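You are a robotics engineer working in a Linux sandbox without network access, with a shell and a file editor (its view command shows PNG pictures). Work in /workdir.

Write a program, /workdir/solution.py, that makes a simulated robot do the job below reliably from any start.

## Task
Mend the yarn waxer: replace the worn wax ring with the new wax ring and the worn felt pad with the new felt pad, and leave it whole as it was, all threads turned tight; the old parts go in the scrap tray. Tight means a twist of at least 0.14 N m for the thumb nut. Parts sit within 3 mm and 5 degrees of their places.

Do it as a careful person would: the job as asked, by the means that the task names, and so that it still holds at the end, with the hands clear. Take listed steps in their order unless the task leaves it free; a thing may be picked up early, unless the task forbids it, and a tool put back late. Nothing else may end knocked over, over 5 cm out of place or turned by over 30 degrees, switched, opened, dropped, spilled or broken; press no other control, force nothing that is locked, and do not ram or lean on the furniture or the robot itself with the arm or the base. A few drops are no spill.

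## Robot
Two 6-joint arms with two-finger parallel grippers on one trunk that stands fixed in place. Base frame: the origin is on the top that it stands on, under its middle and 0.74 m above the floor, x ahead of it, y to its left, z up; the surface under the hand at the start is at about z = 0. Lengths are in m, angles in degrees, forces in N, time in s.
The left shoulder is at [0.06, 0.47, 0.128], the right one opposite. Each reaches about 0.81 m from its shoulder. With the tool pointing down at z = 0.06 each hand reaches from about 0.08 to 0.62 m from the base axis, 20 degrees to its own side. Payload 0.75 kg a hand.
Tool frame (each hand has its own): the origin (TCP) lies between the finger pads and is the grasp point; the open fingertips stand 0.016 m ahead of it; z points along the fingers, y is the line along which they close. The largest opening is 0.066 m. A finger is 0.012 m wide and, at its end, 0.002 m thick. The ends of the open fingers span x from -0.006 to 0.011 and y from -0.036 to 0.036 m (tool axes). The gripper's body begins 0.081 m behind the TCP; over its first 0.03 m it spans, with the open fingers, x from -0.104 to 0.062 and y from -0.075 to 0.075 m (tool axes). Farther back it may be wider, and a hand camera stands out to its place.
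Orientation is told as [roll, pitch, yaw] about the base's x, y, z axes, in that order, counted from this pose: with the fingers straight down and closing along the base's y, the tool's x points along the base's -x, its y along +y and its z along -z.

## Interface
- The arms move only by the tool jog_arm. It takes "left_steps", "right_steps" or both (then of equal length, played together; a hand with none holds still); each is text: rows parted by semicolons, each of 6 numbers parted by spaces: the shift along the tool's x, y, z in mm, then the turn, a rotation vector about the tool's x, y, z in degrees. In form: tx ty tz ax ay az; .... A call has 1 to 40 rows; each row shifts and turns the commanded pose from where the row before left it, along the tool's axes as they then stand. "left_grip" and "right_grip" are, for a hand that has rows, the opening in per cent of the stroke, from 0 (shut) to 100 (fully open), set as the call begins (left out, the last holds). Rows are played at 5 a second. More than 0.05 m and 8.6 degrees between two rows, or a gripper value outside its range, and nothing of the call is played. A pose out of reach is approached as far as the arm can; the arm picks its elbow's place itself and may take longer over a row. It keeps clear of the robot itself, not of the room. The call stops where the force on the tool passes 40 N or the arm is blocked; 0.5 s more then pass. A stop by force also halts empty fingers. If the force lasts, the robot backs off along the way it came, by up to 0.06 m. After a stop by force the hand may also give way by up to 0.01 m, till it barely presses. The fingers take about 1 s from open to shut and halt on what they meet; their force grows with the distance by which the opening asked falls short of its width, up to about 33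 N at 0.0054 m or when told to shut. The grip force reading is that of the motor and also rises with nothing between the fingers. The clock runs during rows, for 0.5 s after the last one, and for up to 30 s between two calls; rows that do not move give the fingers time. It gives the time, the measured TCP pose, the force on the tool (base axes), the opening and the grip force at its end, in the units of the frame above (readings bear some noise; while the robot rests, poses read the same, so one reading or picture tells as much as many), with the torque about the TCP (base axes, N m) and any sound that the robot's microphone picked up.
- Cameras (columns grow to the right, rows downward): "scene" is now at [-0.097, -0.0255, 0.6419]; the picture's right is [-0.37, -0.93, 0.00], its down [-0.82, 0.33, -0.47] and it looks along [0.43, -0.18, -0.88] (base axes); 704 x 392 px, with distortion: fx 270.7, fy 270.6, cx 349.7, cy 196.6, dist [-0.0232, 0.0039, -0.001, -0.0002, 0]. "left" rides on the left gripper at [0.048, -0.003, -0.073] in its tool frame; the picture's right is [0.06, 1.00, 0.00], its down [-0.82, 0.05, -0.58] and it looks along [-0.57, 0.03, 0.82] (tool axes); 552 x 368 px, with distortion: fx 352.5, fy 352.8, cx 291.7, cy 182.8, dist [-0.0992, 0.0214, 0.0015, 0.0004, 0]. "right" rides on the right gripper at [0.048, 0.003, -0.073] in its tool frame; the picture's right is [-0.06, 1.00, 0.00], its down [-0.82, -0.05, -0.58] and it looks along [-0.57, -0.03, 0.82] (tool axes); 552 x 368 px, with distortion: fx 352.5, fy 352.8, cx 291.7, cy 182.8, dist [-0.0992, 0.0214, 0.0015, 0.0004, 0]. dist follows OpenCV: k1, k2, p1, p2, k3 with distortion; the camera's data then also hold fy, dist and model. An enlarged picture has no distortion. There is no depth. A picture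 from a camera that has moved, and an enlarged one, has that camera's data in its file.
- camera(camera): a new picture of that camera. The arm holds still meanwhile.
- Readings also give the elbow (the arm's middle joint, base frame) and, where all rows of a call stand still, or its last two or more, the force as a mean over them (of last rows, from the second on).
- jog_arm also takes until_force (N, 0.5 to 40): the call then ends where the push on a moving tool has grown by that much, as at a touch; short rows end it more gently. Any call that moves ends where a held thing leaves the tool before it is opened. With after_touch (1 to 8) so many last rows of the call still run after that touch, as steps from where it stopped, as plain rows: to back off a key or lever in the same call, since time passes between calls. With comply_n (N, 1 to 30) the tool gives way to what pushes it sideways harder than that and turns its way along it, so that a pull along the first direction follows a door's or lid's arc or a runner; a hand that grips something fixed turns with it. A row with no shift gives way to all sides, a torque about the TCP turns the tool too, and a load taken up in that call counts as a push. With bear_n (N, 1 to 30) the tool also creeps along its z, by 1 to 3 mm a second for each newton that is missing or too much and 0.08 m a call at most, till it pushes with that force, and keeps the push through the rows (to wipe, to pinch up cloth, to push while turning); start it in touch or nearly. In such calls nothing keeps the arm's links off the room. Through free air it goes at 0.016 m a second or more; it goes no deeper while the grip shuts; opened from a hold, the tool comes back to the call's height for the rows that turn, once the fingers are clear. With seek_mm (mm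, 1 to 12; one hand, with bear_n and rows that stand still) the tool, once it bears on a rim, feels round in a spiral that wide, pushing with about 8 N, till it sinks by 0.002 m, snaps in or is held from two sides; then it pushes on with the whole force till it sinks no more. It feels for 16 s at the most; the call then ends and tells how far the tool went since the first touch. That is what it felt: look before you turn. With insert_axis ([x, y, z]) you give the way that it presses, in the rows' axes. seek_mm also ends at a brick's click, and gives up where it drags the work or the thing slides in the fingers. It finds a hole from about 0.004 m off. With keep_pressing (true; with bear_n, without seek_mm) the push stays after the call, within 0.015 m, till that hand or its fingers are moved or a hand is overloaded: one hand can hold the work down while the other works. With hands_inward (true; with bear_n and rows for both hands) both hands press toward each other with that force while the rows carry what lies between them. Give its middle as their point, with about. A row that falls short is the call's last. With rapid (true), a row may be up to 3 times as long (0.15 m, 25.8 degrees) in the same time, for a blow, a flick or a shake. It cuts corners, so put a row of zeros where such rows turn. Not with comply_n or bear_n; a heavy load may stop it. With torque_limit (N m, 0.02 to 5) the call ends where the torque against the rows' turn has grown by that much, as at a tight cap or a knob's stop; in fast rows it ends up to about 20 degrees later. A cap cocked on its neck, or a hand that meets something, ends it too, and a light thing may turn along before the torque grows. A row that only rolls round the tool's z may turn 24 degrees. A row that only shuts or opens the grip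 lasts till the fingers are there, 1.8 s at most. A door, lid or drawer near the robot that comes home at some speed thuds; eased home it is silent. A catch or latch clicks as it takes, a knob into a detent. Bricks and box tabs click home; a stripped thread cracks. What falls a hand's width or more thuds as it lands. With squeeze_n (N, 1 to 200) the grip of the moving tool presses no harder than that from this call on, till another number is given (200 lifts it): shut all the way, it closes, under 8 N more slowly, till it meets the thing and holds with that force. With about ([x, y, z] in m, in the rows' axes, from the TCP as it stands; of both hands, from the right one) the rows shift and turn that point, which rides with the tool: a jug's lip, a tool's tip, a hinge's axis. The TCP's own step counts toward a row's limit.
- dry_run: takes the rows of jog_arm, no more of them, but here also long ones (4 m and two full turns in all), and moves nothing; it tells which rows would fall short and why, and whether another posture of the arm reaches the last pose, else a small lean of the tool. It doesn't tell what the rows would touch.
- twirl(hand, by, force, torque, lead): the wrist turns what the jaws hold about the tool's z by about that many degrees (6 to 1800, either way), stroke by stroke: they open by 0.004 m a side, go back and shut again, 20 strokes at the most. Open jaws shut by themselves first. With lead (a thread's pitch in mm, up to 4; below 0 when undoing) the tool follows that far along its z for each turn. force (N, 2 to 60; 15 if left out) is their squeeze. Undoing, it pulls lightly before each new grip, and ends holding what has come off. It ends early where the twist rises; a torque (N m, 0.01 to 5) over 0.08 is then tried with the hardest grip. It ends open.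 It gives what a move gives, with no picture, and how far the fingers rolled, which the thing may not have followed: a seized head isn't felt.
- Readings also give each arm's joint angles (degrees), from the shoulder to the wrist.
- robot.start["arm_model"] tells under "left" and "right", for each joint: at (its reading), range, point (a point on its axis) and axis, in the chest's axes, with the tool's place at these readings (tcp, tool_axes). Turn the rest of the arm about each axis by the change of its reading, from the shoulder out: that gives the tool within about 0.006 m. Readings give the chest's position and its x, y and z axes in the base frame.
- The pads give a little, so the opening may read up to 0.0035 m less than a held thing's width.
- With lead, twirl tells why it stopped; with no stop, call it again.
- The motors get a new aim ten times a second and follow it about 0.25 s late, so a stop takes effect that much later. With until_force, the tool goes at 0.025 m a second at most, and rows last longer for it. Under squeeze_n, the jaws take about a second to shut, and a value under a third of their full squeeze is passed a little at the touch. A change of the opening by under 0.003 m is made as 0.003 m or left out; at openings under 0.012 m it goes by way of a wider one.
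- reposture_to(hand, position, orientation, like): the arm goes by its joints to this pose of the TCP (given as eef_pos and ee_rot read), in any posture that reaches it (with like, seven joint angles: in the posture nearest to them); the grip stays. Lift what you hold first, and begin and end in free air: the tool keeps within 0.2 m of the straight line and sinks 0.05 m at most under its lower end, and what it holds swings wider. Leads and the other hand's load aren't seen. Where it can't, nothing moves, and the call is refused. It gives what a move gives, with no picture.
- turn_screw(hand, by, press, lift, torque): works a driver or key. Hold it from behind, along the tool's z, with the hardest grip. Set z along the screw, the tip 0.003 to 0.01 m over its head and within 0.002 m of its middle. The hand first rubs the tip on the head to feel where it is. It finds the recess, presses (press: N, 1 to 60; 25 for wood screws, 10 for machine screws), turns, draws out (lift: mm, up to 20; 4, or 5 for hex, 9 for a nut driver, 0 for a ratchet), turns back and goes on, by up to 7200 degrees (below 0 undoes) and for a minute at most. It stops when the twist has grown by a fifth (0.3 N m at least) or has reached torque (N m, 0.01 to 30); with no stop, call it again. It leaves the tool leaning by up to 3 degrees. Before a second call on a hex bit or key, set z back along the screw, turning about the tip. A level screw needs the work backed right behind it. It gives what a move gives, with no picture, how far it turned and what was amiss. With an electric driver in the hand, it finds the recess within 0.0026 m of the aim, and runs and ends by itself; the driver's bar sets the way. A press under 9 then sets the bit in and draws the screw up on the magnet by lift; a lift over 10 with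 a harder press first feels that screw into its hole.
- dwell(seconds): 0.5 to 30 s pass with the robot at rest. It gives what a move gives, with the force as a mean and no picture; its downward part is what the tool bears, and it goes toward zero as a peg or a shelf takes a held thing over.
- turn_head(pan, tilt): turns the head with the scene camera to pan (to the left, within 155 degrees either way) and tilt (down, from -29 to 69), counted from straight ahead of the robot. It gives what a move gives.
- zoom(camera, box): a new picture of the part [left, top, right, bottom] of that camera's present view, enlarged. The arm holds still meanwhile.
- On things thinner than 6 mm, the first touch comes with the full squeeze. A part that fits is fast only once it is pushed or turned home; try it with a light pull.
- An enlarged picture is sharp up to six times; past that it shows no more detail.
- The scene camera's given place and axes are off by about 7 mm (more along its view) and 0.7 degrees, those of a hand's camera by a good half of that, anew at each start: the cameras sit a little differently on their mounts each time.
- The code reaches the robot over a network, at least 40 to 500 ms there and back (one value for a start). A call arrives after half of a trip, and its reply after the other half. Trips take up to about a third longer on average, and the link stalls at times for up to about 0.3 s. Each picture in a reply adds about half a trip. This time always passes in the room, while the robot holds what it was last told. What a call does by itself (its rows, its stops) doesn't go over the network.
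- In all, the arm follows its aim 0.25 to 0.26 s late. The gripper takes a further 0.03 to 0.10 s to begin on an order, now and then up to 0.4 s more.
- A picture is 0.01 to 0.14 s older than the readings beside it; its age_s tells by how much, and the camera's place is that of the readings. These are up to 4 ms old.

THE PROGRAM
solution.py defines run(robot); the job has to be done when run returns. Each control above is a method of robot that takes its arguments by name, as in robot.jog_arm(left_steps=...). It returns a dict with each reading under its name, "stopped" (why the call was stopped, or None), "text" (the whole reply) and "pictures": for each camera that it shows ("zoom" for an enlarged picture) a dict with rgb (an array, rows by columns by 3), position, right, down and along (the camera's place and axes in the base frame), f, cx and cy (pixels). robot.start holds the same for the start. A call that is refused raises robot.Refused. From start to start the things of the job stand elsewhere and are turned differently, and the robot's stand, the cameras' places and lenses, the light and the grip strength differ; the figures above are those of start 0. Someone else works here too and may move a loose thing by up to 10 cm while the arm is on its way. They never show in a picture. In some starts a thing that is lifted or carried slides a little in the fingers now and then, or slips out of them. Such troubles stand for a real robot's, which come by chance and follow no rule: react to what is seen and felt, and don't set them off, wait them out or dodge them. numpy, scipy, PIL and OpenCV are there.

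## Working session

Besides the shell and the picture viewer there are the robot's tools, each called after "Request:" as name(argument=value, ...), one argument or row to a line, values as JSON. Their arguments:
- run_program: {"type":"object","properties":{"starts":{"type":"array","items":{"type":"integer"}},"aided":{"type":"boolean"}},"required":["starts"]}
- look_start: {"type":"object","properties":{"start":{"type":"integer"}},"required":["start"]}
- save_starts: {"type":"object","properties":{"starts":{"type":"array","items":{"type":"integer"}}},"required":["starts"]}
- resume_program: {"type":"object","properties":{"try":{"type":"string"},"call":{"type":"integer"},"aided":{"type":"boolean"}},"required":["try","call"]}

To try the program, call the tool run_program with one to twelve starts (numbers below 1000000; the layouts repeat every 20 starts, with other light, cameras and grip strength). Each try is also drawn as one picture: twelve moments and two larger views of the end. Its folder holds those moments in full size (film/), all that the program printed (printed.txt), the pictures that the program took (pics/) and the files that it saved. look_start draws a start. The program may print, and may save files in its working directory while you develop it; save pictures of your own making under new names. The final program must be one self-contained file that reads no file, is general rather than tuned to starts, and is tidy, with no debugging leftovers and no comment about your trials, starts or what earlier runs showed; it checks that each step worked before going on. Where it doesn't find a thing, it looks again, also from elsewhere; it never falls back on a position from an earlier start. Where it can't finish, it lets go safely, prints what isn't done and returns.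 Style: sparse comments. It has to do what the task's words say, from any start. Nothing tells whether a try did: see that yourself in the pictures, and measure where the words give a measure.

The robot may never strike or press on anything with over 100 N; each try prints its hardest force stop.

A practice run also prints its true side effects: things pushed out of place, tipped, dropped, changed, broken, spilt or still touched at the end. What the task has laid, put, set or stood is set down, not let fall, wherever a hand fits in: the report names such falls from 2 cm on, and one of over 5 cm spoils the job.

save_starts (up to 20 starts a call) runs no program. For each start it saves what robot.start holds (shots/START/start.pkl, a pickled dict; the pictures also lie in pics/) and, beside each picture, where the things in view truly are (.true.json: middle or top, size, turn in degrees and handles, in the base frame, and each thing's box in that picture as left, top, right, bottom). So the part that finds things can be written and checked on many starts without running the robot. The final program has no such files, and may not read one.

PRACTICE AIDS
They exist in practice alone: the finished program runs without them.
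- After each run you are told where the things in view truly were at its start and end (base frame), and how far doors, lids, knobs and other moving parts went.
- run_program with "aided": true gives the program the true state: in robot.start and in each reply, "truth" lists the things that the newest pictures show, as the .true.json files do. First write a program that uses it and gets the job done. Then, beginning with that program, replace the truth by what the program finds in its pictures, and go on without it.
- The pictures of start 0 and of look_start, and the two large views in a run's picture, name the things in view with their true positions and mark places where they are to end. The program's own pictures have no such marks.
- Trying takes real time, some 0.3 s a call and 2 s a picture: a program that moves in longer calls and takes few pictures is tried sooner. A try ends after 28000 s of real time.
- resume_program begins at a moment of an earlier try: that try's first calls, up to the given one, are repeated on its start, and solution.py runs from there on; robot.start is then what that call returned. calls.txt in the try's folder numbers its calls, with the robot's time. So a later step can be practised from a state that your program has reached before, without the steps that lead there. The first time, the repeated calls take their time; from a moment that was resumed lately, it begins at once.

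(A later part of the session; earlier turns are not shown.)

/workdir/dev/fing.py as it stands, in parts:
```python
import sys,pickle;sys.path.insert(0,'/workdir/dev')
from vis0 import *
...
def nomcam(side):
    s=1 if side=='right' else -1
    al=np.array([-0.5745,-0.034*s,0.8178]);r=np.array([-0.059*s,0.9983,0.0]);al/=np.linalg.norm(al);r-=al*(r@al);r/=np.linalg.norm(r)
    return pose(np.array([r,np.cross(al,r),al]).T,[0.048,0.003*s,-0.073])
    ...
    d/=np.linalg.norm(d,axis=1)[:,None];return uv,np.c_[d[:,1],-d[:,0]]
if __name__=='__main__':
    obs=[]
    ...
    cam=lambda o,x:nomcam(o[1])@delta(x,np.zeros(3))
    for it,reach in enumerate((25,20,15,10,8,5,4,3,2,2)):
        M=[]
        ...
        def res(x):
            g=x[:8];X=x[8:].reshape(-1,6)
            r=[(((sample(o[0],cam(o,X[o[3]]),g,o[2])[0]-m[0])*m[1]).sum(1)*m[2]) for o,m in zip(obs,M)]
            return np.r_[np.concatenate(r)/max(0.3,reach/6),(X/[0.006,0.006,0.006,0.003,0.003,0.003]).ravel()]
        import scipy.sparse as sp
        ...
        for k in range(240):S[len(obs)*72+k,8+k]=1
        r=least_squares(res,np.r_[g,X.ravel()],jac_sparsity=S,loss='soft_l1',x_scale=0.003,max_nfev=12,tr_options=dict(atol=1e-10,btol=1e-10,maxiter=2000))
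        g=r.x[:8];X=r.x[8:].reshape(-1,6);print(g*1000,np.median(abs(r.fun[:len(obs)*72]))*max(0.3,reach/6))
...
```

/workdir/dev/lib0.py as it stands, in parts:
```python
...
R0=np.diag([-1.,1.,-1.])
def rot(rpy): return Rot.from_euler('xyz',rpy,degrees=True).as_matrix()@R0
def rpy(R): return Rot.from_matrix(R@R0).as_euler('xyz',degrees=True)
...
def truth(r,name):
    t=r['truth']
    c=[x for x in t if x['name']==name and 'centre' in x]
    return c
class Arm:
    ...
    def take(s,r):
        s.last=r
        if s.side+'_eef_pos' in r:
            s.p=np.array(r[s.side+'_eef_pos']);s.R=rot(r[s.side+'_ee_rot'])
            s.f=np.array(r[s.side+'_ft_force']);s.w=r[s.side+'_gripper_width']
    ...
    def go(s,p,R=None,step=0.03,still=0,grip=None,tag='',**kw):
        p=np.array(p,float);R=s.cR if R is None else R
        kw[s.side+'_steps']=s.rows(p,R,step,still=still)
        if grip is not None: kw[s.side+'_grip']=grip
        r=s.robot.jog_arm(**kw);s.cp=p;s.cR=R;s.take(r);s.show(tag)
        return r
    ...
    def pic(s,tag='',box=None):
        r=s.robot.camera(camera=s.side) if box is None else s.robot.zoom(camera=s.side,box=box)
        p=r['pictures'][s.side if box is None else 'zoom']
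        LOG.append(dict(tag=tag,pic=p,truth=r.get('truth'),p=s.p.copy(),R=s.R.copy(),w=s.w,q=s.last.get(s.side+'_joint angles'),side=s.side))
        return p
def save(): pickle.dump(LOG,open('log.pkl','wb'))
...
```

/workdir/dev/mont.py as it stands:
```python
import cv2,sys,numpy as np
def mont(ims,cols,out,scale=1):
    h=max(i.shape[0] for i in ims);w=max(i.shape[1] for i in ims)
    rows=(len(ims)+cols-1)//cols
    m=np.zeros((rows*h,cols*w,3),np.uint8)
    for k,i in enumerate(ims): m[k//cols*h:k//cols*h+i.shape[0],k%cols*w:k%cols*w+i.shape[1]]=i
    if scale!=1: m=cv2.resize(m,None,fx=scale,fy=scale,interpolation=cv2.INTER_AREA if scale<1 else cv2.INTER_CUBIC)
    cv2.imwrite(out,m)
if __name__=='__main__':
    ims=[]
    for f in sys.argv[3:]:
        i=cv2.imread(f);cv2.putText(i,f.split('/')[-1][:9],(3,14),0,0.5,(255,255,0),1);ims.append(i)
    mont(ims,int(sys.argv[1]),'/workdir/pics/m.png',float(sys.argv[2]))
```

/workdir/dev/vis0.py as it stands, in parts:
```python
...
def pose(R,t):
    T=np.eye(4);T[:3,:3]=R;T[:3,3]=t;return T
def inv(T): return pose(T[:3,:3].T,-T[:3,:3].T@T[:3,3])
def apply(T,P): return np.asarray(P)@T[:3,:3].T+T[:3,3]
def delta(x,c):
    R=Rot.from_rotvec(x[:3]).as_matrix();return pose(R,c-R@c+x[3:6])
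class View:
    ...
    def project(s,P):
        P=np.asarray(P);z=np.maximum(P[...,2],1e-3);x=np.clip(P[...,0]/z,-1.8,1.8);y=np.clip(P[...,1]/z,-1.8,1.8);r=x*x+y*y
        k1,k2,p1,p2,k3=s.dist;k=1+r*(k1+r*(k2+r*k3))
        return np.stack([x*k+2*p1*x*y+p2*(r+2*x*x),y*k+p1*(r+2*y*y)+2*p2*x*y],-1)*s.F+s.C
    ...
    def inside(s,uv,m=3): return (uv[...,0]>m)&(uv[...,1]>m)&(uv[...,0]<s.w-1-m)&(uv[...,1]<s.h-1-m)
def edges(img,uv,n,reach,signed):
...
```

View /workdir/pics/m.png

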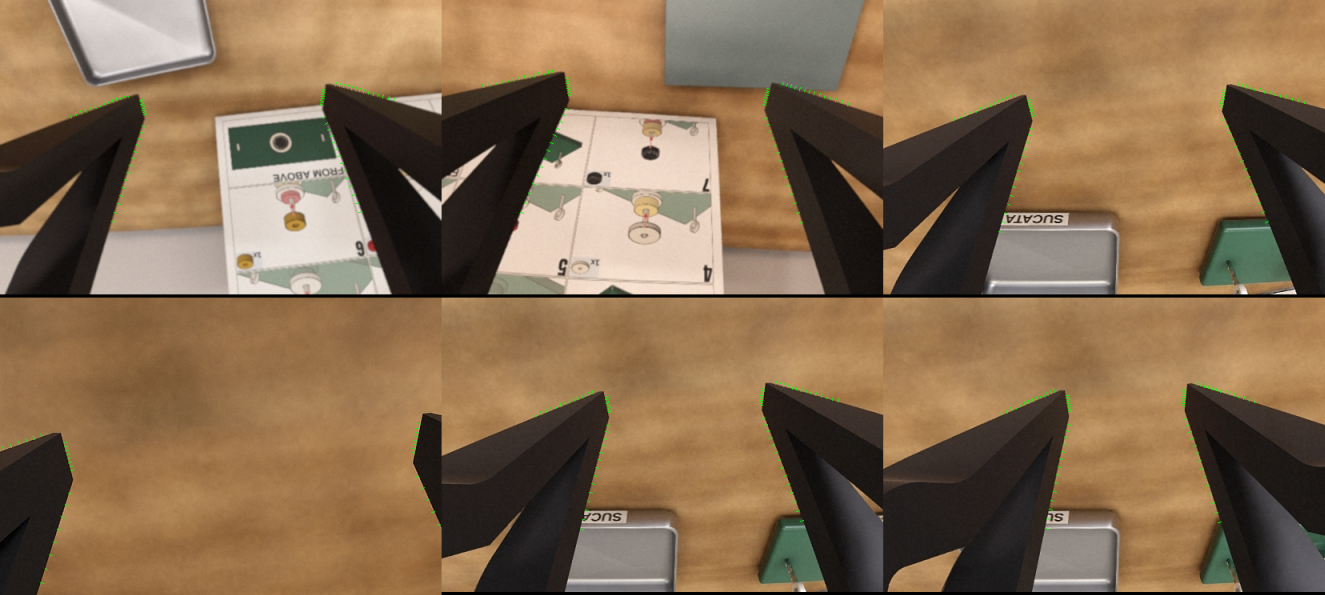

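```bash
cd /workdir; python3 - <<'E'
s=open('dev/fing.py').read()
s=s.replace("return np.r_[np.concatenate(r)/max(0.3,reach/6),(X/[0.006,0.006,0.006,0.003,0.003,0.003]).ravel()]","r=np.concatenate(r)/max(0.3,reach/6);r=r/(1+r*r)**0.25*0.5\n            return np.r_[r,(X/[0.005,0.005,0.005,0.003,0.003,0.003]).ravel()]").replace("loss='soft_l1',","")
s=s.replace("for it,reach in enumerate((25,20,15,10,8,5,4,3,2,2))","g=np.array([9.7,-0.1,-0.13,15.7,14.7,12.7,-14.6,3.9])/1000\n    for it,reach in enumerate((25,25,20,15,10,8,5,4,3,2,2,2,2))")
open('dev/fing.py','w').write(s)
E
python3 dev/fing.py | tail -8
```

```text
[  9.7033  -0.1331  -0.1105  16.0846  14.7227  12.6996 -14.5024   3.8663] 0.04587707753173384
[  9.7032  -0.1301  -0.1126  16.0765  14.7232  12.691  -14.5095   3.8681] 0.04634215268552018
[  9.704   -0.1286  -0.1133  16.0723  14.7234  12.6877 -14.5164   3.8698] 0.04602091047537653
[-0.0001  0.0008  0.0003  0.0004  0.      0.    ] [0.0023 0.0033 0.004  0.002  0.0018 0.0049]
[0.15 0.13 0.1  0.11 0.13 0.11 0.12 0.11 0.12 0.11 0.13 0.13 0.12 0.11 0.1  0.12 0.13 0.11 0.11 0.11 0.09 0.14 0.12 0.08 0.12 0.11 0.14 0.11 0.14
 0.08 0.12 0.12 0.12 0.09 0.11 0.12 0.12 0.11 0.14 0.14 0.14 0.14 0.12 0.14 0.13 0.24 0.15]
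[-0.0001 -0.0015  0.0009  0.0001  0.0002  0.0007] [-0.0002  0.003  -0.0002  0.0008 -0.0001 -0.0007]
[-0.0003 -0.0017 -0.0012  0.0005 -0.     -0.0023] [-0.0019  0.0046  0.004   0.0022  0.0018  0.007 ] [-0.0054  0.0012 -0.002  -0.0036 -0.0018  0.0038]
```

```bash
cd /workdir; cat >> dev/vis0.py <<'E'
def lathe(profile,n=72):
    a=np.arange(n)*2*np.pi/n
    return np.vstack([np.c_[r*np.cos(a),r*np.sin(a),np.full(n,z)] for r,z in profile])
def puck(r,z0,z1,c): return lathe([(r-c,z0),(r,z0+c),(r,z1-c),(r-c,z1)])
def slab(a,b,z0,z1,r):
    t=np.radians([0,30,60,90]);pts=[]
    for sx in (1,-1):
        for sy in (1,-1):
            for z,sz in ((z0+r,-1),(z1-r,1)):
                for e in t:
                    pts.append(np.c_[sx*(a-r+r*np.cos(e)*np.cos(t)),sy*(b-r+r*np.cos(e)*np.sin(t)),np.full(4,z+sz*r*np.sin(e))])
    return np.vstack(pts)
def outline(Pc,count):
    """Points on the silhouette of a convex solid: (index a, index b, share) so they can be followed in 3D."""
    xy=(Pc[:,:2]/np.maximum(Pc[:,2:],0.01)).astype(np.float32)
    h=cv2.convexHull(xy*1000,returnPoints=False).ravel();k=np.roll(h,-1)
    L=np.linalg.norm(xy[k]-xy[h],axis=1);c=np.r_[0,np.cumsum(L)]
    s=(np.arange(count)+0.5)/count*c[-1];i=np.searchsorted(c,s)-1;t=(s-c[i])/L[i]
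    t=t*Pc[h[i],2]/(t*Pc[h[i],2]+(1-t)*Pc[k[i],2])
    return h[i],k[i],t[:,None],xy[h]
def within(poly,xy,m=0):
    e=np.roll(poly,-1,0)-poly;L=np.linalg.norm(e,axis=1);ok=L>1e-6;e=e[ok]/L[ok,None];poly=poly[ok]
    d=xy[:,None]-poly
    return (e[:,0]*d[...,1]-e[:,1]*d[...,0]>-m).all(1)
FING=np.array([9.70,-0.13,-0.11,16.07,14.72,12.69,-14.52,3.87])/1000
def finger_solid(w,s):
    xa,xb,e0,zt,xc,yc,xd,yd=FING
    A=np.array([xa,e0,zt]);B=np.array([xb,e0,zt]);A2=A+[0,0.002,0]
    C=np.array([xc,yc,zt-0.025]);D=np.array([xd,yd,zt-0.04])
    P=np.array([A,B,A2,A2+2*(C-A2),B+1.5*(D-B),[0.02,0.07,-0.04],[-0.02,0.07,-0.04]])
    return (P+[0,w/2,0])*[1,s,1]
E
cat > dev/geo.py <<'E'
import sys,pickle,json;sys.path.insert(0,'/workdir/dev')
from vis0 import *
from fing import nomcam,sample
from lib0 import rot,rpy
from scipy.optimize import least_squares
from mont import mont
np.set_printoptions(precision=3,suppress=True,linewidth=150)
def solids(g):
    a,b,z0,h,r,rd,cd,rb,rn=g
    return [('plate',slab(a,b,z0,h,r)),('disc',puck(rd,.035,.044,cd)),('ring',puck(.019,.044,.06,.001)),('disc',puck(rd,.06,.069,cd)),('felt',puck(.016,.069,.078,.0005)),('brass',puck(rb,.078,.094,.001)),('nut',puck(rn,.101,.115,.002))]
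def feats(v):
    im=cv2.GaussianBlur(v.rgb,(0,0),0.7)+5;R,G,B=cv2.split(im)
    return dict(plate=np.tanh((G-R)/(G+R)/0.12)*3,disc=np.sqrt(im.min(2)),nut=-np.sqrt(im.max(2)),brass=(R-B)/(R+B)*8)
def measure(v,F,Tco,S,occ,reach):
    out=[];occ=list(occ)
    for j in range(len(S)-1,-1,-1):
        name,P=S[j];Pc=apply(Tco,P);ia,ib,t,poly=outline(Pc,200 if name=='plate' else 70)
        Q=Pc[ia]*(1-t)+Pc[ib]*t
        if name in F:
            uv=v.project(Q);e=Pc[ib]-Pc[ia];d=v.project(Q+1e-4*e/np.linalg.norm(e,axis=1)[:,None])-uv;d/=np.linalg.norm(d,axis=1)[:,None]+1e-12
            n=np.c_[d[:,1],-d[:,0]];ok=v.inside(uv,reach+2)
            for o in occ: ok&=~within(o,Q[:,:2]/Q[:,2:],(reach+2)/v.F[0])
            dd,b=edges(F[name],uv,n,reach,-1);ok&=b>0.6
            out.append((j,ia[ok],ib[ok],t[ok],(uv+n*dd[:,None])[ok],n[ok]))
        occ.append(poly)
    return out
def resid(v,Tco,S,M):
    return np.concatenate([((v.project(apply(Tco,S[j][1][ia]*(1-t)+S[j][1][ib]*t))-u)*n).sum(1) for j,ia,ib,t,u,n in M])
def occl(Ttc,w): return [outline(apply(inv(Ttc),finger_solid(w,s)),4)[3] for s in (1,-1)]
rob=lambda r:r/(1+r*r)**0.35
if __name__=='__main__':
    Two=pose(Rot.from_euler('z',-66,degrees=True).as_matrix(),[0.232,-0.053,0])
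    cam={'right':nomcam('right')@delta(np.array([-0.0003,-0.0017,-0.0012,0.0005,0,-0.0023]),np.zeros(3)),'left':nomcam('left')@delta(np.array([-0.0019,0.0046,0.004,0.0022,0.0018,0.007]),np.zeros(3))}
    obs=[]
    for f in ('004','006'):
        for L in pickle.load(open(f'/workdir/runs/{f}_start0/log.pkl','rb')):
            if L['tag'] in ('f','side2','side2z'):continue
            L['v']=View(L['pic']);L['F']=feats(L['v']);L['k']=obs[-1]['k']+(not L['tag'].endswith('z')) if obs else 0;obs.append(L)
    g=np.array([110,50,2,14,3,24,1,17,15])/1000;g0=g.copy();X=np.zeros((obs[-1]['k']+1,6))
    def Tco(L,x): return inv(delta(x,L['p'])@pose(L['R'],L['p'])@cam[L['side']])@Two
    for it,reach in enumerate((30,30,20,20,12,12,8,6,4,3,2,2,2,2)):
        S=solids(g);sc=lambda L:(L['v'].F[0]/352)**0.7
        M=[measure(L['v'],L['F'],Tco(L,X[L['k']]),S,occl(cam[L['side']],L['w']),reach*sc(L)) for L in obs]
        def res(x):
            S=solids(x[:9]);X=x[9:].reshape(-1,6)
            return np.r_[np.concatenate([rob(resid(L['v'],Tco(L,X[L['k']]),S,m)/max(0.4,reach/4)) for L,m in zip(obs,M)]),(X/[.05,.05,.05,.01,.01,.01]).ravel(),(x[:9]-g0)/(2e-6 if reach>5 else 0.0005)/[1,1,3,3,1,.1,1,1,1]]
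        r=least_squares(res,np.r_[g,X.ravel()],x_scale=0.003,max_nfev=6);g=r.x[:9];X=r.x[9:].reshape(-1,6)
    print(g*1000);S=solids(g);ims=[]
    for L,m in zip(obs,M):
        r=resid(L['v'],Tco(L,X[L['k']]),S,m);x=X[L['k']]
        print(L['tag'],L['p'],rpy(L['R'])[2].round(),np.degrees(x[:3]),x[3:]*1000,len(r),np.percentile(abs(r),[50,90]))
        im=np.ascontiguousarray(L['v'].rgb[...,::-1].astype(np.uint8))
        for mm in m:
            for u,n,rr in zip(mm[4],mm[5],resid(L['v'],Tco(L,x),S,[mm])): cv2.line(im,tuple(np.int32(u.round())),tuple(np.int32((u+10*rr*n).round())),(255,0,255))
        ims.append(im)
    mont([ims[i] for i in (0,2,3,6,7,8,9,12,13)],3,'/workdir/pics/m.png',1)
E
time python3 dev/geo.py
```

```text
[110.194  49.734   8.989  16.998   3.976  24.101   0.292  16.74   15.128]
a [ 0.232 -0.055  0.218] 0.0 [3.34  1.455 1.016] [-7.48   4.623  7.558] 242 [0.278 1.561]
b [ 0.233 -0.052  0.183] 0.0 [3.439 1.59  0.825] [-6.975  5.119  7.176] 223 [0.293 1.278]
c [ 0.233 -0.054  0.154] 0.0 [3.408 1.677 0.684] [-6.915  5.77   6.621] 218 [0.23 1.23]
d [ 0.232 -0.054  0.146] 45.0 [3.352 1.612 0.503] [-7.483  6.976  6.719] 205 [0.265 1.217]
e [ 0.232 -0.054  0.146] -45.0 [3.228 1.333 0.567] [-7.461  4.855  5.803] 238 [0.299 1.521]
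g [ 0.233 -0.054  0.147] 0.0 [3.479 1.723 0.598] [-6.798  5.693  6.835] 189 [0.286 1.341]
side [0.225 0.08  0.123] 78.0 [-2.039  5.241  3.302] [14.223 12.204  3.996] 364 [0.214 0.789]
sidez [0.225 0.08  0.123] 78.0 [-2.039  5.241  3.302] [14.223 12.204  3.996] 274 [0.192 1.679]
top [ 0.203 -0.052  0.154] 0.0 [2.989 3.919 0.831] [-1.986  4.94   9.747] 183 [0.432 1.411]
topz [ 0.203 -0.052  0.154] 0.0 [2.989 3.919 0.831] [-1.986  4.94   9.747] 99 [0.55  2.428]
top2 [ 0.232 -0.054  0.143] -0.0 [3.492 3.292 0.621] [-2.965  5.361  6.837] 168 [0.353 1.792]
top2z [ 0.232 -0.054  0.143] -0.0 [3.492 3.292 0.621] [-2.965  5.361  6.837] 94 [0.718 2.771]
top3 [ 0.233 -0.053  0.123] -0.0 [3.521 3.434 0.508] [-3.214  5.85   6.744] 139 [0.306 1.581]
top3z [ 0.233 -0.053  0.123] -0.0 [3.521 3.434 0.508] [-3.214  5.85   6.744] 79 [0.749 2.91 ]
real	0m23.747s
user	0m31.461s
sys	0m0.136s
```

View /workdir/pics/m.png

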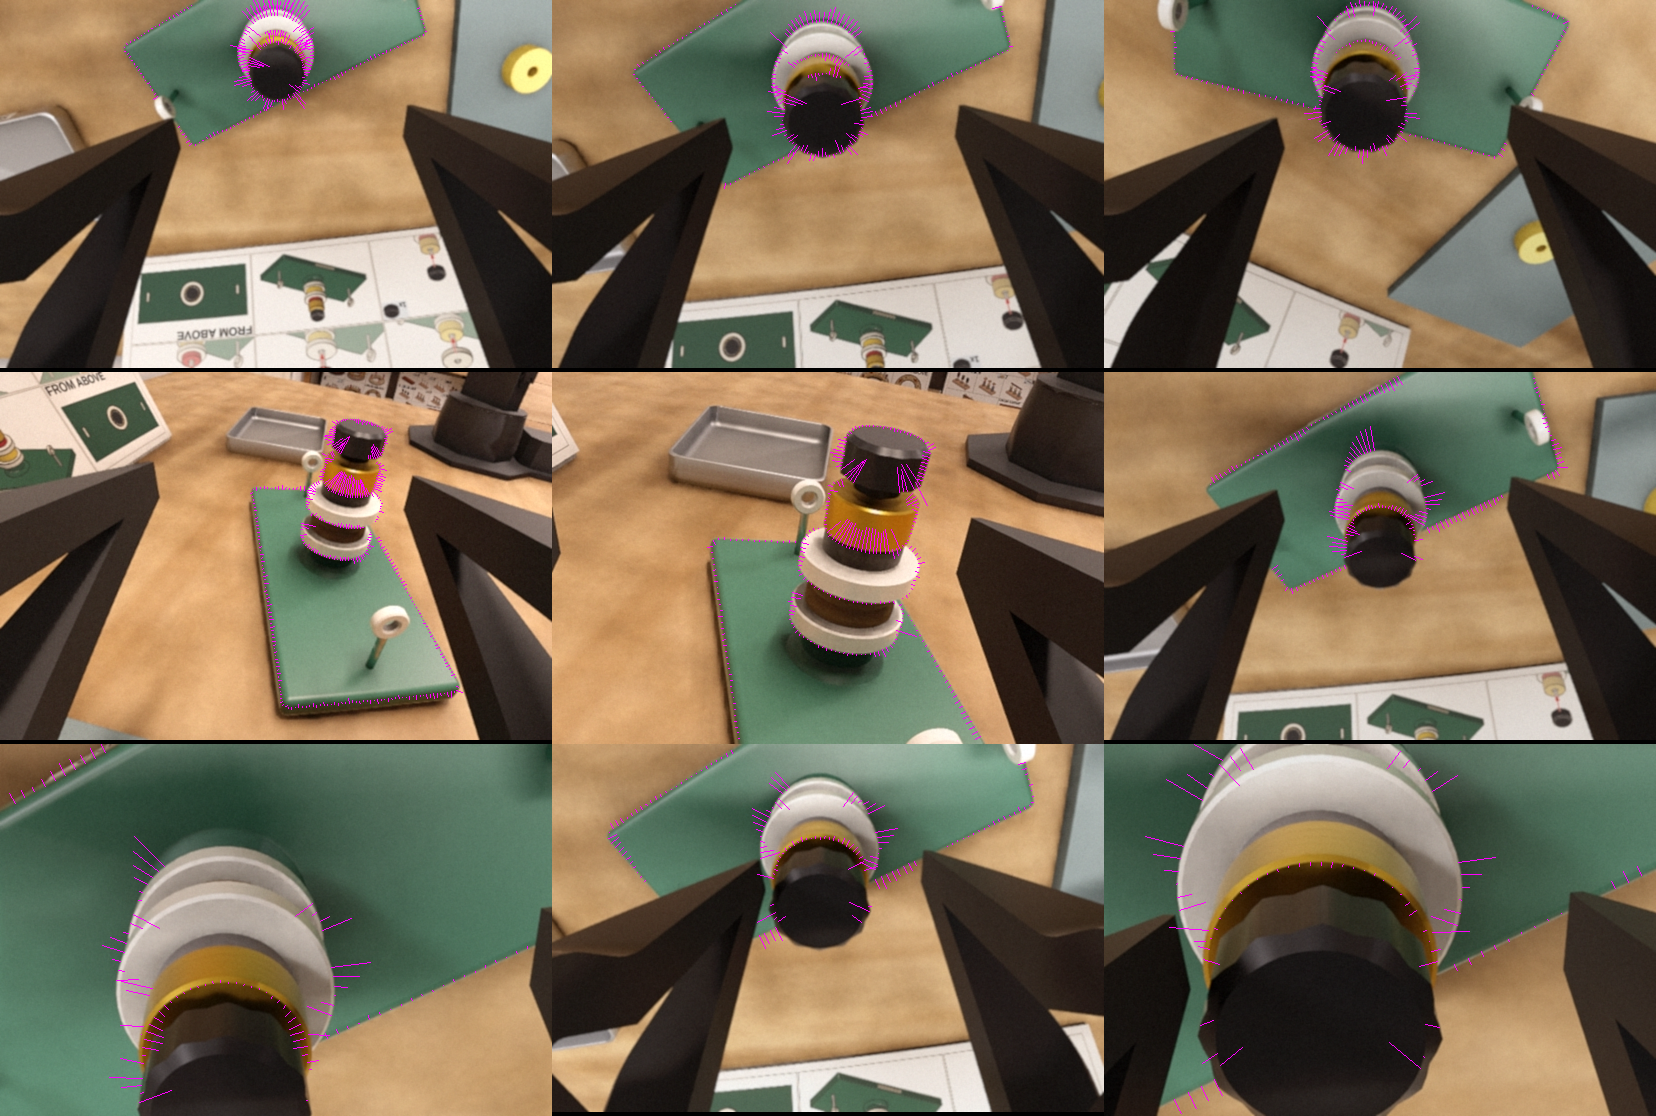

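```bash
cd /workdir; cat >> dev/lib0.py <<'E'
def servo(a,p,R,tol=0.0006,n=6,tag=''):
    show=a.show;a.show=lambda t='':None
    a.go(p+(a.cp-a.p)*0,R)
    for i in range(n):
        e=p-a.p;er=Rot.from_matrix(R@a.R.T).as_rotvec()
        if np.linalg.norm(e)<tol:break
        a.go(a.cp+0.7*e,Rot.from_rotvec(0.7*er).as_matrix()@a.cR)
    a.show=show;print(tag,'servo',i,np.round((a.p-p)*1000,1))
def sideR(az,el):
    z=np.array([np.cos(np.radians(az))*np.cos(np.radians(el)),np.sin(np.radians(az))*np.cos(np.radians(el)),-np.sin(np.radians(el))])
    x=np.array([0,0,-1.])+z*z[2];x/=np.linalg.norm(x)
    return np.array([x,np.cross(z,x),z]).T
def tw(robot,a,**kw):
    r=robot.twirl(hand='right',**kw);a.take(r)
    print([x for x in r['text'].split('\n') if not x.startswith(('left','chest','head','right_elbow','right_joint','right_ft'))],truth(r,'thumb nut'))
    return r
E
cat > dev/e6.py <<'E'
def run(robot):
    W=np.array([0.232,-0.053,0]);D=np.array([7,-5.5,-6.8])/1000
    a=Arm(robot,'right');l=Arm(robot,'left')
    R=sideR(-72,50)
    l.go([0.2,0.2,0.25],R0)
    l.go([0.2,0.045,0.1],R)
    Rv=rot([-3.4,-1.6,0])
    a.go(W+[0,0,0.22],Rv)
    servo(a,W+D+[0,0,0.15],Rv);a.pic('a');l.pic('l')
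    a.go(a.cp,grip=65)
    servo(a,W+D+[0.002,0,0.114],Rv);a.pic('a');l.pic('l',[190,60,400,200])
    tw(robot,a,by=-720,force=20,lead=-1.0)
    l.pic('l',[190,60,400,200]);a.pic('a')
    save()
E
cat dev/lib0.py dev/e6.py > solution.py
```

```text
(no output)
```

Request:
run_program(
  starts=[0],
  aided=true,
)

```text
start 0: the program ran to its end; ended at 98 s after 24 calls; force stops 0; side effects: none; picture: runs/009_start0/film.png
truly, at the start (base frame, m): yarn waxer middle [0.232, -0.053, 0.054], turned -66.0 degrees; porcelain disc middle [0.232, -0.053, 0.039], turned -66.0 degrees; wax ring middle [0.263, 0.159, 0.02], turned 143.0 degrees; porcelain disc middle [0.232, -0.053, 0.064], turned -66.0 degrees; felt pad middle [0.18, 0.205, 0.017], turned -45.0 degrees; brass weight middle [0.232, -0.053, 0.086], turned -66.0 degrees; thumb nut middle [0.232, -0.053, 0.105], turned -66.0 degrees; scrap tray top [0.344, -0.312, 0.004], turned -83.0 degrees; scrap tray middle [0.344, -0.312, 0.011], turned -83.0 degrees; waxer parts board middle [0.288, 0.201, 0.006], turned -84.0 degrees; leaflet middle [0.552, -0.024, 0.133], turned -87.0 degrees
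truly, at the end (base frame, m): yarn waxer middle [0.232, -0.053, 0.054], turned -66.0 degrees; porcelain disc middle [0.232, -0.053, 0.039], turned -57.0 degrees; porcelain disc middle [0.233, -0.053, 0.064], turned 38.0 degrees; felt pad middle [0.18, 0.205, 0.017], turned -45.0 degrees; brass weight middle [0.232, -0.054, 0.086], turned -63.0 degrees; thumb nut middle [0.232, -0.053, 0.105], turned -52.0 degrees; worn wax ring middle [0.232, -0.053, 0.052], turned -52.0 degrees; worn felt pad middle [0.233, -0.053, 0.073], turned 56.0 degrees; scrap tray top [0.344, -0.312, 0.004], turned -83.0 degrees; waxer parts board middle [0.288, 0.201, 0.006], turned -84.0 degrees; scrap tray middle [0.344, -0.312, 0.011], turned -83.0 degrees; leaflet middle [0.552, -0.024, 0.133], turned -87.0 degrees
 t 1.8 cmd [0.2  0.2  0.25] err [0.1 0.  0.7] rpy [0.1, -0.1, 0.0] f [ 1.8 -3.7  2. ] tq [0.1, 0.1, -0.03] w 0.0661 0.0 stop None []
 t 4.8 cmd [0.2   0.045 0.1  ] err [-1.3 -0.5  6.1] rpy [1.0, -40.6, -72.9] f [-0.2 -0.9  2.8] tq [0.16, 0.03, -0.05] w 0.0661 0.0 stop None []
 t 6.9 cmd [ 0.232 -0.053  0.22 ] err [-1.7 -1.8 -1. ] rpy [-3.4, -1.8, 0.4] f [-2.3 -6.7 -4.7] tq [0.2, -0.03, 0.04] w 0.0661 0.1 stop None []
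 servo 5 [-0.3 -0.  -0.5]
 t 13.4 cmd [ 0.2381 -0.0589  0.1388] err [0.5 0.3 3.6] rpy [-3.5, -1.4, 0.0] f [-0.1 -1.2  0.8] tq [-0.02, 0.02, 0.02] w 0.0429 0.0 stop None []
 servo 5 [ 0.1 -0.  -2.4]
['clock: 98.0', 'right_eef_pos: [0.2427, -0.0579, 0.0818]', 'right_ee_rot: [3.1, 0.1, -142.3]', 'right_mean force: [1.27, 2.79, 0.66]', 'right_wrist_torque: [-0.18, 0.07, -0.05]', 'right_gripper_width: 0.0661', 'right_gripper_force: 0.1', 'fingers rolled: -400.0', 'strokes: 5'] [{'name': 'thumb nut', 'centre': [0.232, -0.053, 0.105], 'size': [0.03, 0.03, 0.019], 'yaw': -52.0, 'tilt': 0, 'foot_top_z': [0.096, 0.115]}]
```

```bash
cd /workdir; python3 dev/mont.py 3 0.9 $(ls runs/009*/pics/*.png | tail -6)
```

```text
(no output)
```

View /workdir/pics/m.png

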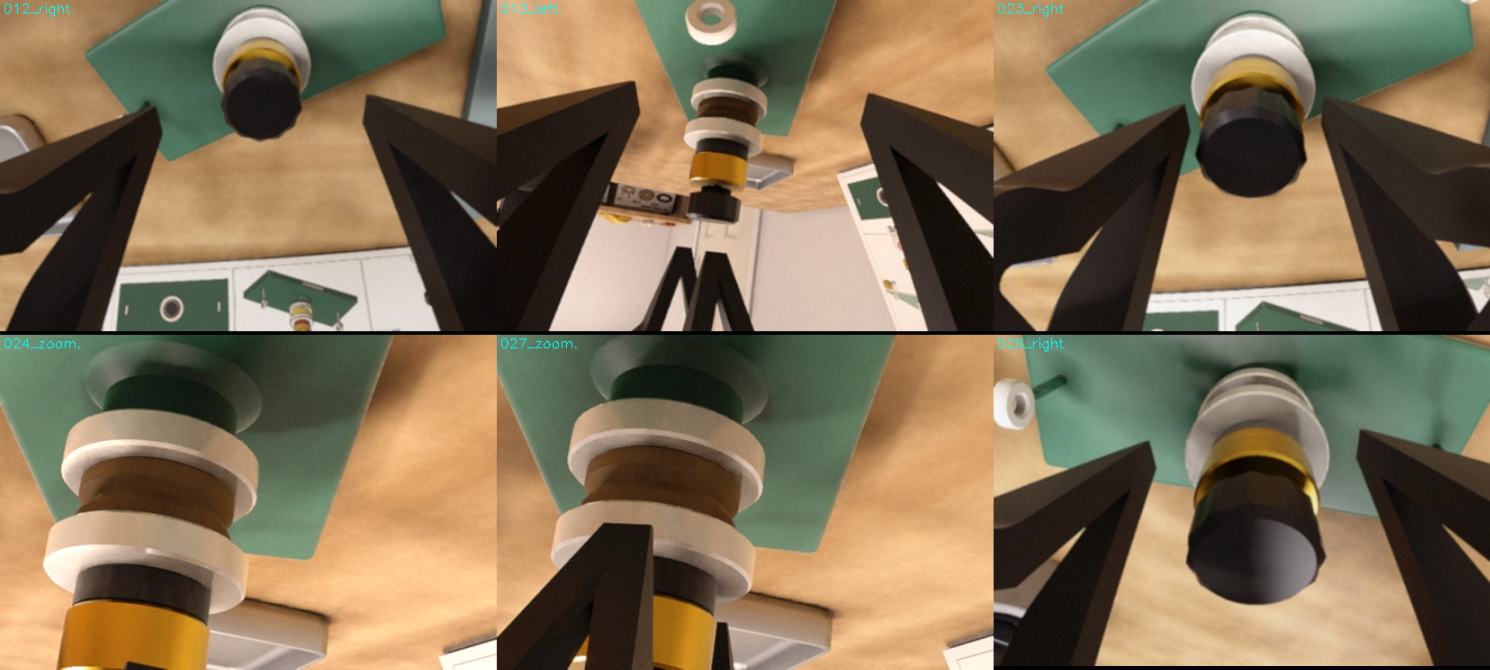

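```bash
cd /workdir; tail -5 runs/009*/calls.txt; cat > dev/e7.py <<'E'
def tn(r,n='thumb nut'):
    c=truth(r,n);return (c[0]['centre'],c[0]['yaw'],c[0]['tilt']) if c else None
def run(robot):
    W=np.array([0.232,-0.053,0]);D=np.array([7,-5.5,-6.8])/1000
    r=robot.dwell(seconds=0.5);robot.start.update(r)
    a=Arm(robot,'right');l=Arm(robot,'left')
    def J(rows,**kw):
        r=robot.jog_arm(right_steps='; '.join(rows),**kw);a.take(r)
        print(r['clock'],np.round((a.p-W-D)*1000,1),r['right_ee_rot'],a.f,r['right_wrist_torque'],a.w,r['right_gripper_force'],r['stopped'],tn(r),r.get('sound'))
        return r
    Z='0 0 0 0 0 0'
    J(['0 0 0 0 0 15']*6)
    for k in range(5):
        J([Z],right_grip=0)
        if k==0:
            for i in range(4):J(['0 0 0 0 0 -5']+[Z]*2)
            J(['0 0 -0.05 0 0 -16']*10)
        else: J(['0 0 -0.05 0 0 -15']*12)
        l.pic('l',[190,150,400,290])
        J([Z],right_grip=60)
        J(['0 0 0 0 0 22.5']*8)
    save()
E
cat dev/lib0.py dev/e7.py > solution.py
```

```text
20 19.2 s camera
21 19.3 s zoom
22 98.0 s twirl
23 98.1 s zoom
24 98.2 s camera
```

Request:
resume_program(
  try="runs/009_start0",
  call=21,
  aided=true,
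)

```text
start 0: the program ran to its end; ended at 64 s after 31 calls; force stops 0; side effects: none; picture: runs/010_start0/film.png
truly, at the start (base frame, m): yarn waxer middle [0.232, -0.053, 0.054], turned -66.0 degrees; porcelain disc middle [0.232, -0.053, 0.039], turned -66.0 degrees; wax ring middle [0.263, 0.159, 0.02], turned 143.0 degrees; porcelain disc middle [0.232, -0.053, 0.064], turned -66.0 degrees; felt pad middle [0.18, 0.205, 0.017], turned -45.0 degrees; brass weight middle [0.232, -0.053, 0.086], turned -66.0 degrees; thumb nut middle [0.232, -0.053, 0.105], turned -66.0 degrees; scrap tray top [0.344, -0.312, 0.004], turned -83.0 degrees; scrap tray middle [0.344, -0.312, 0.011], turned -83.0 degrees; waxer parts board middle [0.288, 0.201, 0.006], turned -84.0 degrees; leaflet middle [0.552, -0.024, 0.133], turned -87.0 degrees
truly, at the end (base frame, m): yarn waxer middle [0.233, -0.053, 0.054], turned -66.0 degrees; porcelain disc middle [0.233, -0.053, 0.039], turned -67.0 degrees; porcelain disc middle [0.233, -0.053, 0.064], turned -67.0 degrees; felt pad middle [0.18, 0.205, 0.017], turned -45.0 degrees; brass weight middle [0.233, -0.054, 0.086], turned -72.0 degrees; thumb nut middle [0.233, -0.053, 0.107], turned 100.0 degrees; worn felt pad middle [0.233, -0.054, 0.073], turned -69.0 degrees; scrap tray top [0.344, -0.312, 0.004], turned -83.0 degrees; waxer parts board middle [0.288, 0.201, 0.006], turned -84.0 degrees; scrap tray middle [0.344, -0.312, 0.011], turned -83.0 degrees; leaflet middle [0.552, -0.024, 0.133], turned -87.0 degrees
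 0.0281 32.7 None ([0.233, -0.053, 0.106], 107.0, 0) None
32.1 [  2.9  -0.9 113.1] [-1.6, 3.8, 89.5] [-1.  -2.6  0.2] [-0.15, 0.07, -0.01] 0.04 0.0 None ([0.232, -0.053, 0.106], 107.0, 0) None
34.3 [  2.8   0.1 113.4] [1.6, -3.6, -90.2] [-0.3  1.5 -0.5] [-0.12, 0.1, -0.03] 0.04 0.0 None ([0.232, -0.053, 0.106], 107.0, 0) None
35.3 [  1.9  -0.  113.4] [1.6, -3.7, -90.4] [-1.4 -4.3 -0.7] [0.2, -0.07, -0.01] 0.0281 33.2 None ([0.232, -0.053, 0.106], 106.0, 0) None
38.4 [  2.   -1.3 113.8] [-1.5, 4.0, 89.0] [-1.8 -6.2  0.4] [0.11, -0.2, -0.03] 0.0281 33.5 None ([0.233, -0.053, 0.106], -75.0, 0) None
40.0 [  2.   -1.5 113.9] [-1.5, 4.1, 89.3] [-0.1 -2.7 -2. ] [0.16, -0.04, -0.02] 0.04 0.0 None ([0.232, -0.053, 0.106], -74.0, 0) None
42.1 [  2.4   0.9 114.5] [1.7, -3.5, -90.0] [-0.5  0.7 -0.7] [0.0, -0.01, 0.0] 0.04 0.0 None ([0.232, -0.053, 0.106], -74.0, 0) None
43.3 [  1.9   1.1 114.3] [1.6, -3.5, -90.4] [0.2 0.  0.2] [0.0, -0.03, 0.0] 0.0281 33.5 None ([0.232, -0.053, 0.106], -75.0, 0) None
46.4 [  1.9  -2.3 114.8] [-1.4, 4.2, 88.3] [-0.7 -3.  -1.5] [-0.24, 0.08, -0.18] 0.0281 33.2 None ([0.233, -0.053, 0.107], 103.0, 0) None
47.5 [  3.5  -1.3 114.8] [-1.6, 3.9, 89.1] [ 0.4 -2.1 -2.4] [-0.31, 0.1, -0.08] 0.04 0.0 None ([0.233, -0.053, 0.107], 104.0, 0) None
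49.6 [  2.8   0.6 115.4] [1.6, -3.5, -90.0] [-0.4 -1.7 -0.5] [-0.01, -0.01, -0.02] 0.04 0.1 None ([0.233, -0.053, 0.107], 104.0, 0) None
50.8 [  2.    1.  115.8] [1.6, -3.5, -90.3] [-1.4 -4.3 -0.2] [0.16, -0.05, 0.03] 0.0281 33.0 None ([0.233, -0.053, 0.107], 104.0, 0) None
53.8 [  1.8  -2.1 116. ] [-1.3, 4.1, 87.6] [-2.5 -6.  -3.5] [-0.19, 0.35, -0.22] 0.0281 33.0 None ([0.233, -0.053, 0.107], -78.0, 0) None
54.9 [  4.   -1.3 115.8] [-1.6, 3.8, 88.7] [ 0.8 -0.7 -2.7] [-0.46, 0.14, -0.12] 0.04 0.1 None ([0.233, -0.053, 0.107], -78.0, 0) None
57.1 [  2.   -0.2 116.3] [1.4, -3.7, -89.9] [ 0.  -1.1 -1.8] [-0.09, 0.0, 0.03] 0.04 0.1 None ([0.233, -0.053, 0.107], -78.0, 0) None
58.1 [  2.1   0.3 116.6] [1.4, -3.6, -90.2] [0.6 2.4 0.3] [-0.16, 0.08, -0.04] 0.0281 32.2 None ([0.233, -0.053, 0.107], -78.0, 0) None
61.1 [  1.9  -1.6 117. ] [-1.3, 4.0, 87.7] [ 0.7 -2.8 -3.7] [-0.44, 0.65, -0.45] 0.0281 33.0 None ([0.233, -0.053, 0.107], 100.0, 0) None
62.2 [  2.7  -1.6 117.2] [-1.4, 4.0, 88.8] [-1.1 -3.2 -3.8] [-0.31, 0.1, -0.14] 0.04 0.0 None ([0.233, -0.053, 0.107], 100.0, 0) None
64.4 [  2.4   0.2 117.8] [1.4, -3.7, -90.1] [-2.3 -3.1 -1.6] [0.04, -0.04, 0.0] 0.04 0.0 None ([0.233, -0.053, 0.107], 100.0, 0) None
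```

```bash
cd /workdir; cat runs/010*/printed.txt | head -22; python3 dev/mont.py 3 0.8 $(ls runs/010*/pics/*.png | tail -5)
```

```text
22.3 [  2.8   0.3 112. ] [1.6, -3.5, -90.1] [0.3 1.4 0.1] [-0.19, 0.09, 0.01] 0.0429 0.1 None ([0.232, -0.053, 0.105], -66.0, 0) None
23.4 [  1.6   1.  112.4] [1.5, -3.5, -90.0] [-0.9 -3.   0. ] [0.18, 0.05, 0.07] 0.0284 32.3 None ([0.232, -0.053, 0.105], -66.0, 0) None
24.6 [  1.8   1.3 112.5] [1.4, -3.4, -87.0] [1.2 3.  0.5] [-0.1, 0.07, -0.22] 0.0281 33.4 None ([0.232, -0.053, 0.105], -66.0, 0) None
25.8 [  1.5   1.5 112.5] [1.1, -3.5, -82.2] [1.  3.6 0.2] [-0.14, -0.02, -0.26] 0.0281 33.3 None ([0.232, -0.053, 0.105], -63.0, 0) None
27.2 [  1.3   1.5 112.5] [0.8, -3.6, -76.9] [-1.1  0.3 -0.2] [0.1, -0.13, -0.23] 0.0281 32.9 None ([0.232, -0.053, 0.105], -58.0, 0) None
28.4 [  0.9   1.6 112.5] [0.4, -3.7, -71.6] [ 0.5  2.7 -0.4] [-0.04, -0.14, -0.17] 0.0281 32.7 None ([0.233, -0.053, 0.105], -53.0, 0) None
31.0 [  2.2  -2.9 112.8] [-1.4, 4.4, 88.8] [-1.7 -5.4  2.8] [-0.28, -0.02, -0.05] 0.0281 32.7 None ([0.233, -0.053, 0.106], 107.0, 0) None
32.1 [  2.9  -0.9 113.1] [-1.6, 3.8, 89.5] [-1.  -2.6  0.2] [-0.15, 0.07, -0.01] 0.04 0.0 None ([0.232, -0.053, 0.106], 107.0, 0) None
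34.3 [  2.8   0.1 113.4] [1.6, -3.6, -90.2] [-0.3  1.5 -0.5] [-0.12, 0.1, -0.03] 0.04 0.0 None ([0.232, -0.053, 0.106], 107.0, 0) None
35.3 [  1.9  -0.  113.4] [1.6, -3.7, -90.4] [-1.4 -4.3 -0.7] [0.2, -0.07, -0.01] 0.0281 33.2 None ([0.232, -0.053, 0.106], 106.0, 0) None
38.4 [  2.   -1.3 113.8] [-1.5, 4.0, 89.0] [-1.8 -6.2  0.4] [0.11, -0.2, -0.03] 0.0281 33.5 None ([0.233, -0.053, 0.106], -75.0, 0) None
40.0 [  2.   -1.5 113.9] [-1.5, 4.1, 89.3] [-0.1 -2.7 -2. ] [0.16, -0.04, -0.02] 0.04 0.0 None ([0.232, -0.053, 0.106], -74.0, 0) None
42.1 [  2.4   0.9 114.5] [1.7, -3.5, -90.0] [-0.5  0.7 -0.7] [0.0, -0.01, 0.0] 0.04 0.0 None ([0.232, -0.053, 0.106], -74.0, 0) None
43.3 [  1.9   1.1 114.3] [1.6, -3.5, -90.4] [0.2 0.  0.2] [0.0, -0.03, 0.0] 0.0281 33.5 None ([0.232, -0.053, 0.106], -75.0, 0) None
46.4 [  1.9  -2.3 114.8] [-1.4, 4.2, 88.3] [-0.7 -3.  -1.5] [-0.24, 0.08, -0.18] 0.0281 33.2 None ([0.233, -0.053, 0.107], 103.0, 0) None
47.5 [  3.5  -1.3 114.8] [-1.6, 3.9, 89.1] [ 0.4 -2.1 -2.4] [-0.31, 0.1, -0.08] 0.04 0.0 None ([0.233, -0.053, 0.107], 104.0, 0) None
49.6 [  2.8   0.6 115.4] [1.6, -3.5, -90.0] [-0.4 -1.7 -0.5] [-0.01, -0.01, -0.02] 0.04 0.1 None ([0.233, -0.053, 0.107], 104.0, 0) None
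50.8 [  2.    1.  115.8] [1.6, -3.5, -90.3] [-1.4 -4.3 -0.2] [0.16, -0.05, 0.03] 0.0281 33.0 None ([0.233, -0.053, 0.107], 104.0, 0) None
53.8 [  1.8  -2.1 116. ] [-1.3, 4.1, 87.6] [-2.5 -6.  -3.5] [-0.19, 0.35, -0.22] 0.0281 33.0 None ([0.233, -0.053, 0.107], -78.0, 0) None
54.9 [  4.   -1.3 115.8] [-1.6, 3.8, 88.7] [ 0.8 -0.7 -2.7] [-0.46, 0.14, -0.12] 0.04 0.1 None ([0.233, -0.053, 0.107], -78.0, 0) None
57.1 [  2.   -0.2 116.3] [1.4, -3.7, -89.9] [ 0.  -1.1 -1.8] [-0.09, 0.0, 0.03] 0.04 0.1 None ([0.233, -0.053, 0.107], -78.0, 0) None
58.1 [  2.1   0.3 116.6] [1.4, -3.6, -90.2] [0.6 2.4 0.3] [-0.16, 0.08, -0.04] 0.0281 32.2 None ([0.233, -0.053, 0.107], -78.0, 0) None
```

View /workdir/pics/m.png

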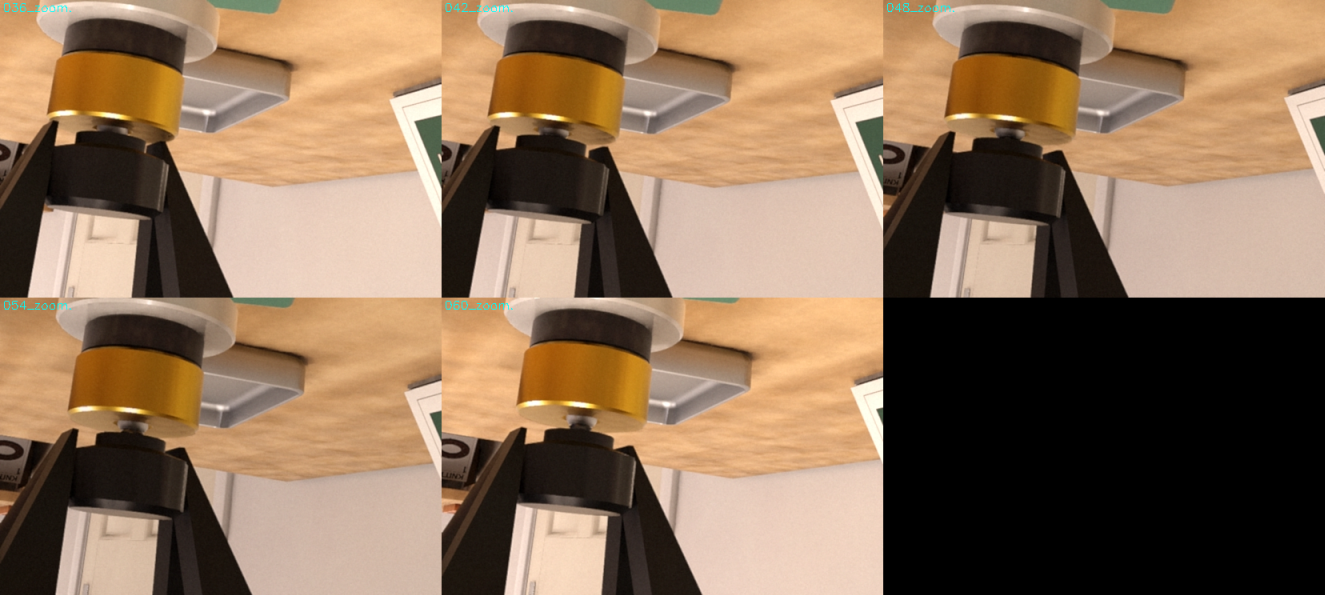

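```bash
cd /workdir; tail -2 runs/010*/calls.txt; cat > dev/e8.py <<'E'
def tn(r,n='thumb nut'):
    c=truth(r,n);return (c[0]['centre'],c[0]['yaw'],c[0]['tilt']) if c else None
def run(robot):
    W=np.array([0.232,-0.053,0]);D=np.array([7,-5.5,-6.8])/1000
    r=robot.dwell(seconds=0.5);robot.start.update(r)
    a=Arm(robot,'right');l=Arm(robot,'left')
    l.go(l.p+[-0.015,0.05,0.003])
    def J(rows,pr=True,**kw):
        r=robot.jog_arm(right_steps='; '.join(rows),**kw);a.take(r)
        if pr:print(r['clock'],np.round((a.p-W-D)*1000,1),r['right_ee_rot'],a.f,r['right_wrist_torque'],a.w,r['stopped'],tn(r),r.get('sound'))
        return r
    Z='0 0 0 0 0 0'
    for k in range(26):
        J([Z],False,right_grip=0)
        J(['0 0 -0.06 0 0 -22.5']*8,False)
        z=a.p[2]
        r=J(['0 0 -4 0 0 0']*2)
        if a.p[2]-z>0.004 or tn(r)[0][2]>0.12: print('free');break
        J(['0 0 4 0 0 0']*2,False)
        J([Z],False,right_grip=60)
        J(['0 0 0 0 0 22.5']*8,False)
    l.pic('l',[220,150,370,250])
    J(['0 0 -3 0 0 0']*6)
    l.pic('l',[220,150,370,250]);l.pic('l')
    save()
E
cat dev/lib0.py dev/e8.py > solution.py
```

```text
51 62.2 s jog_arm
52 64.4 s jog_arm
```

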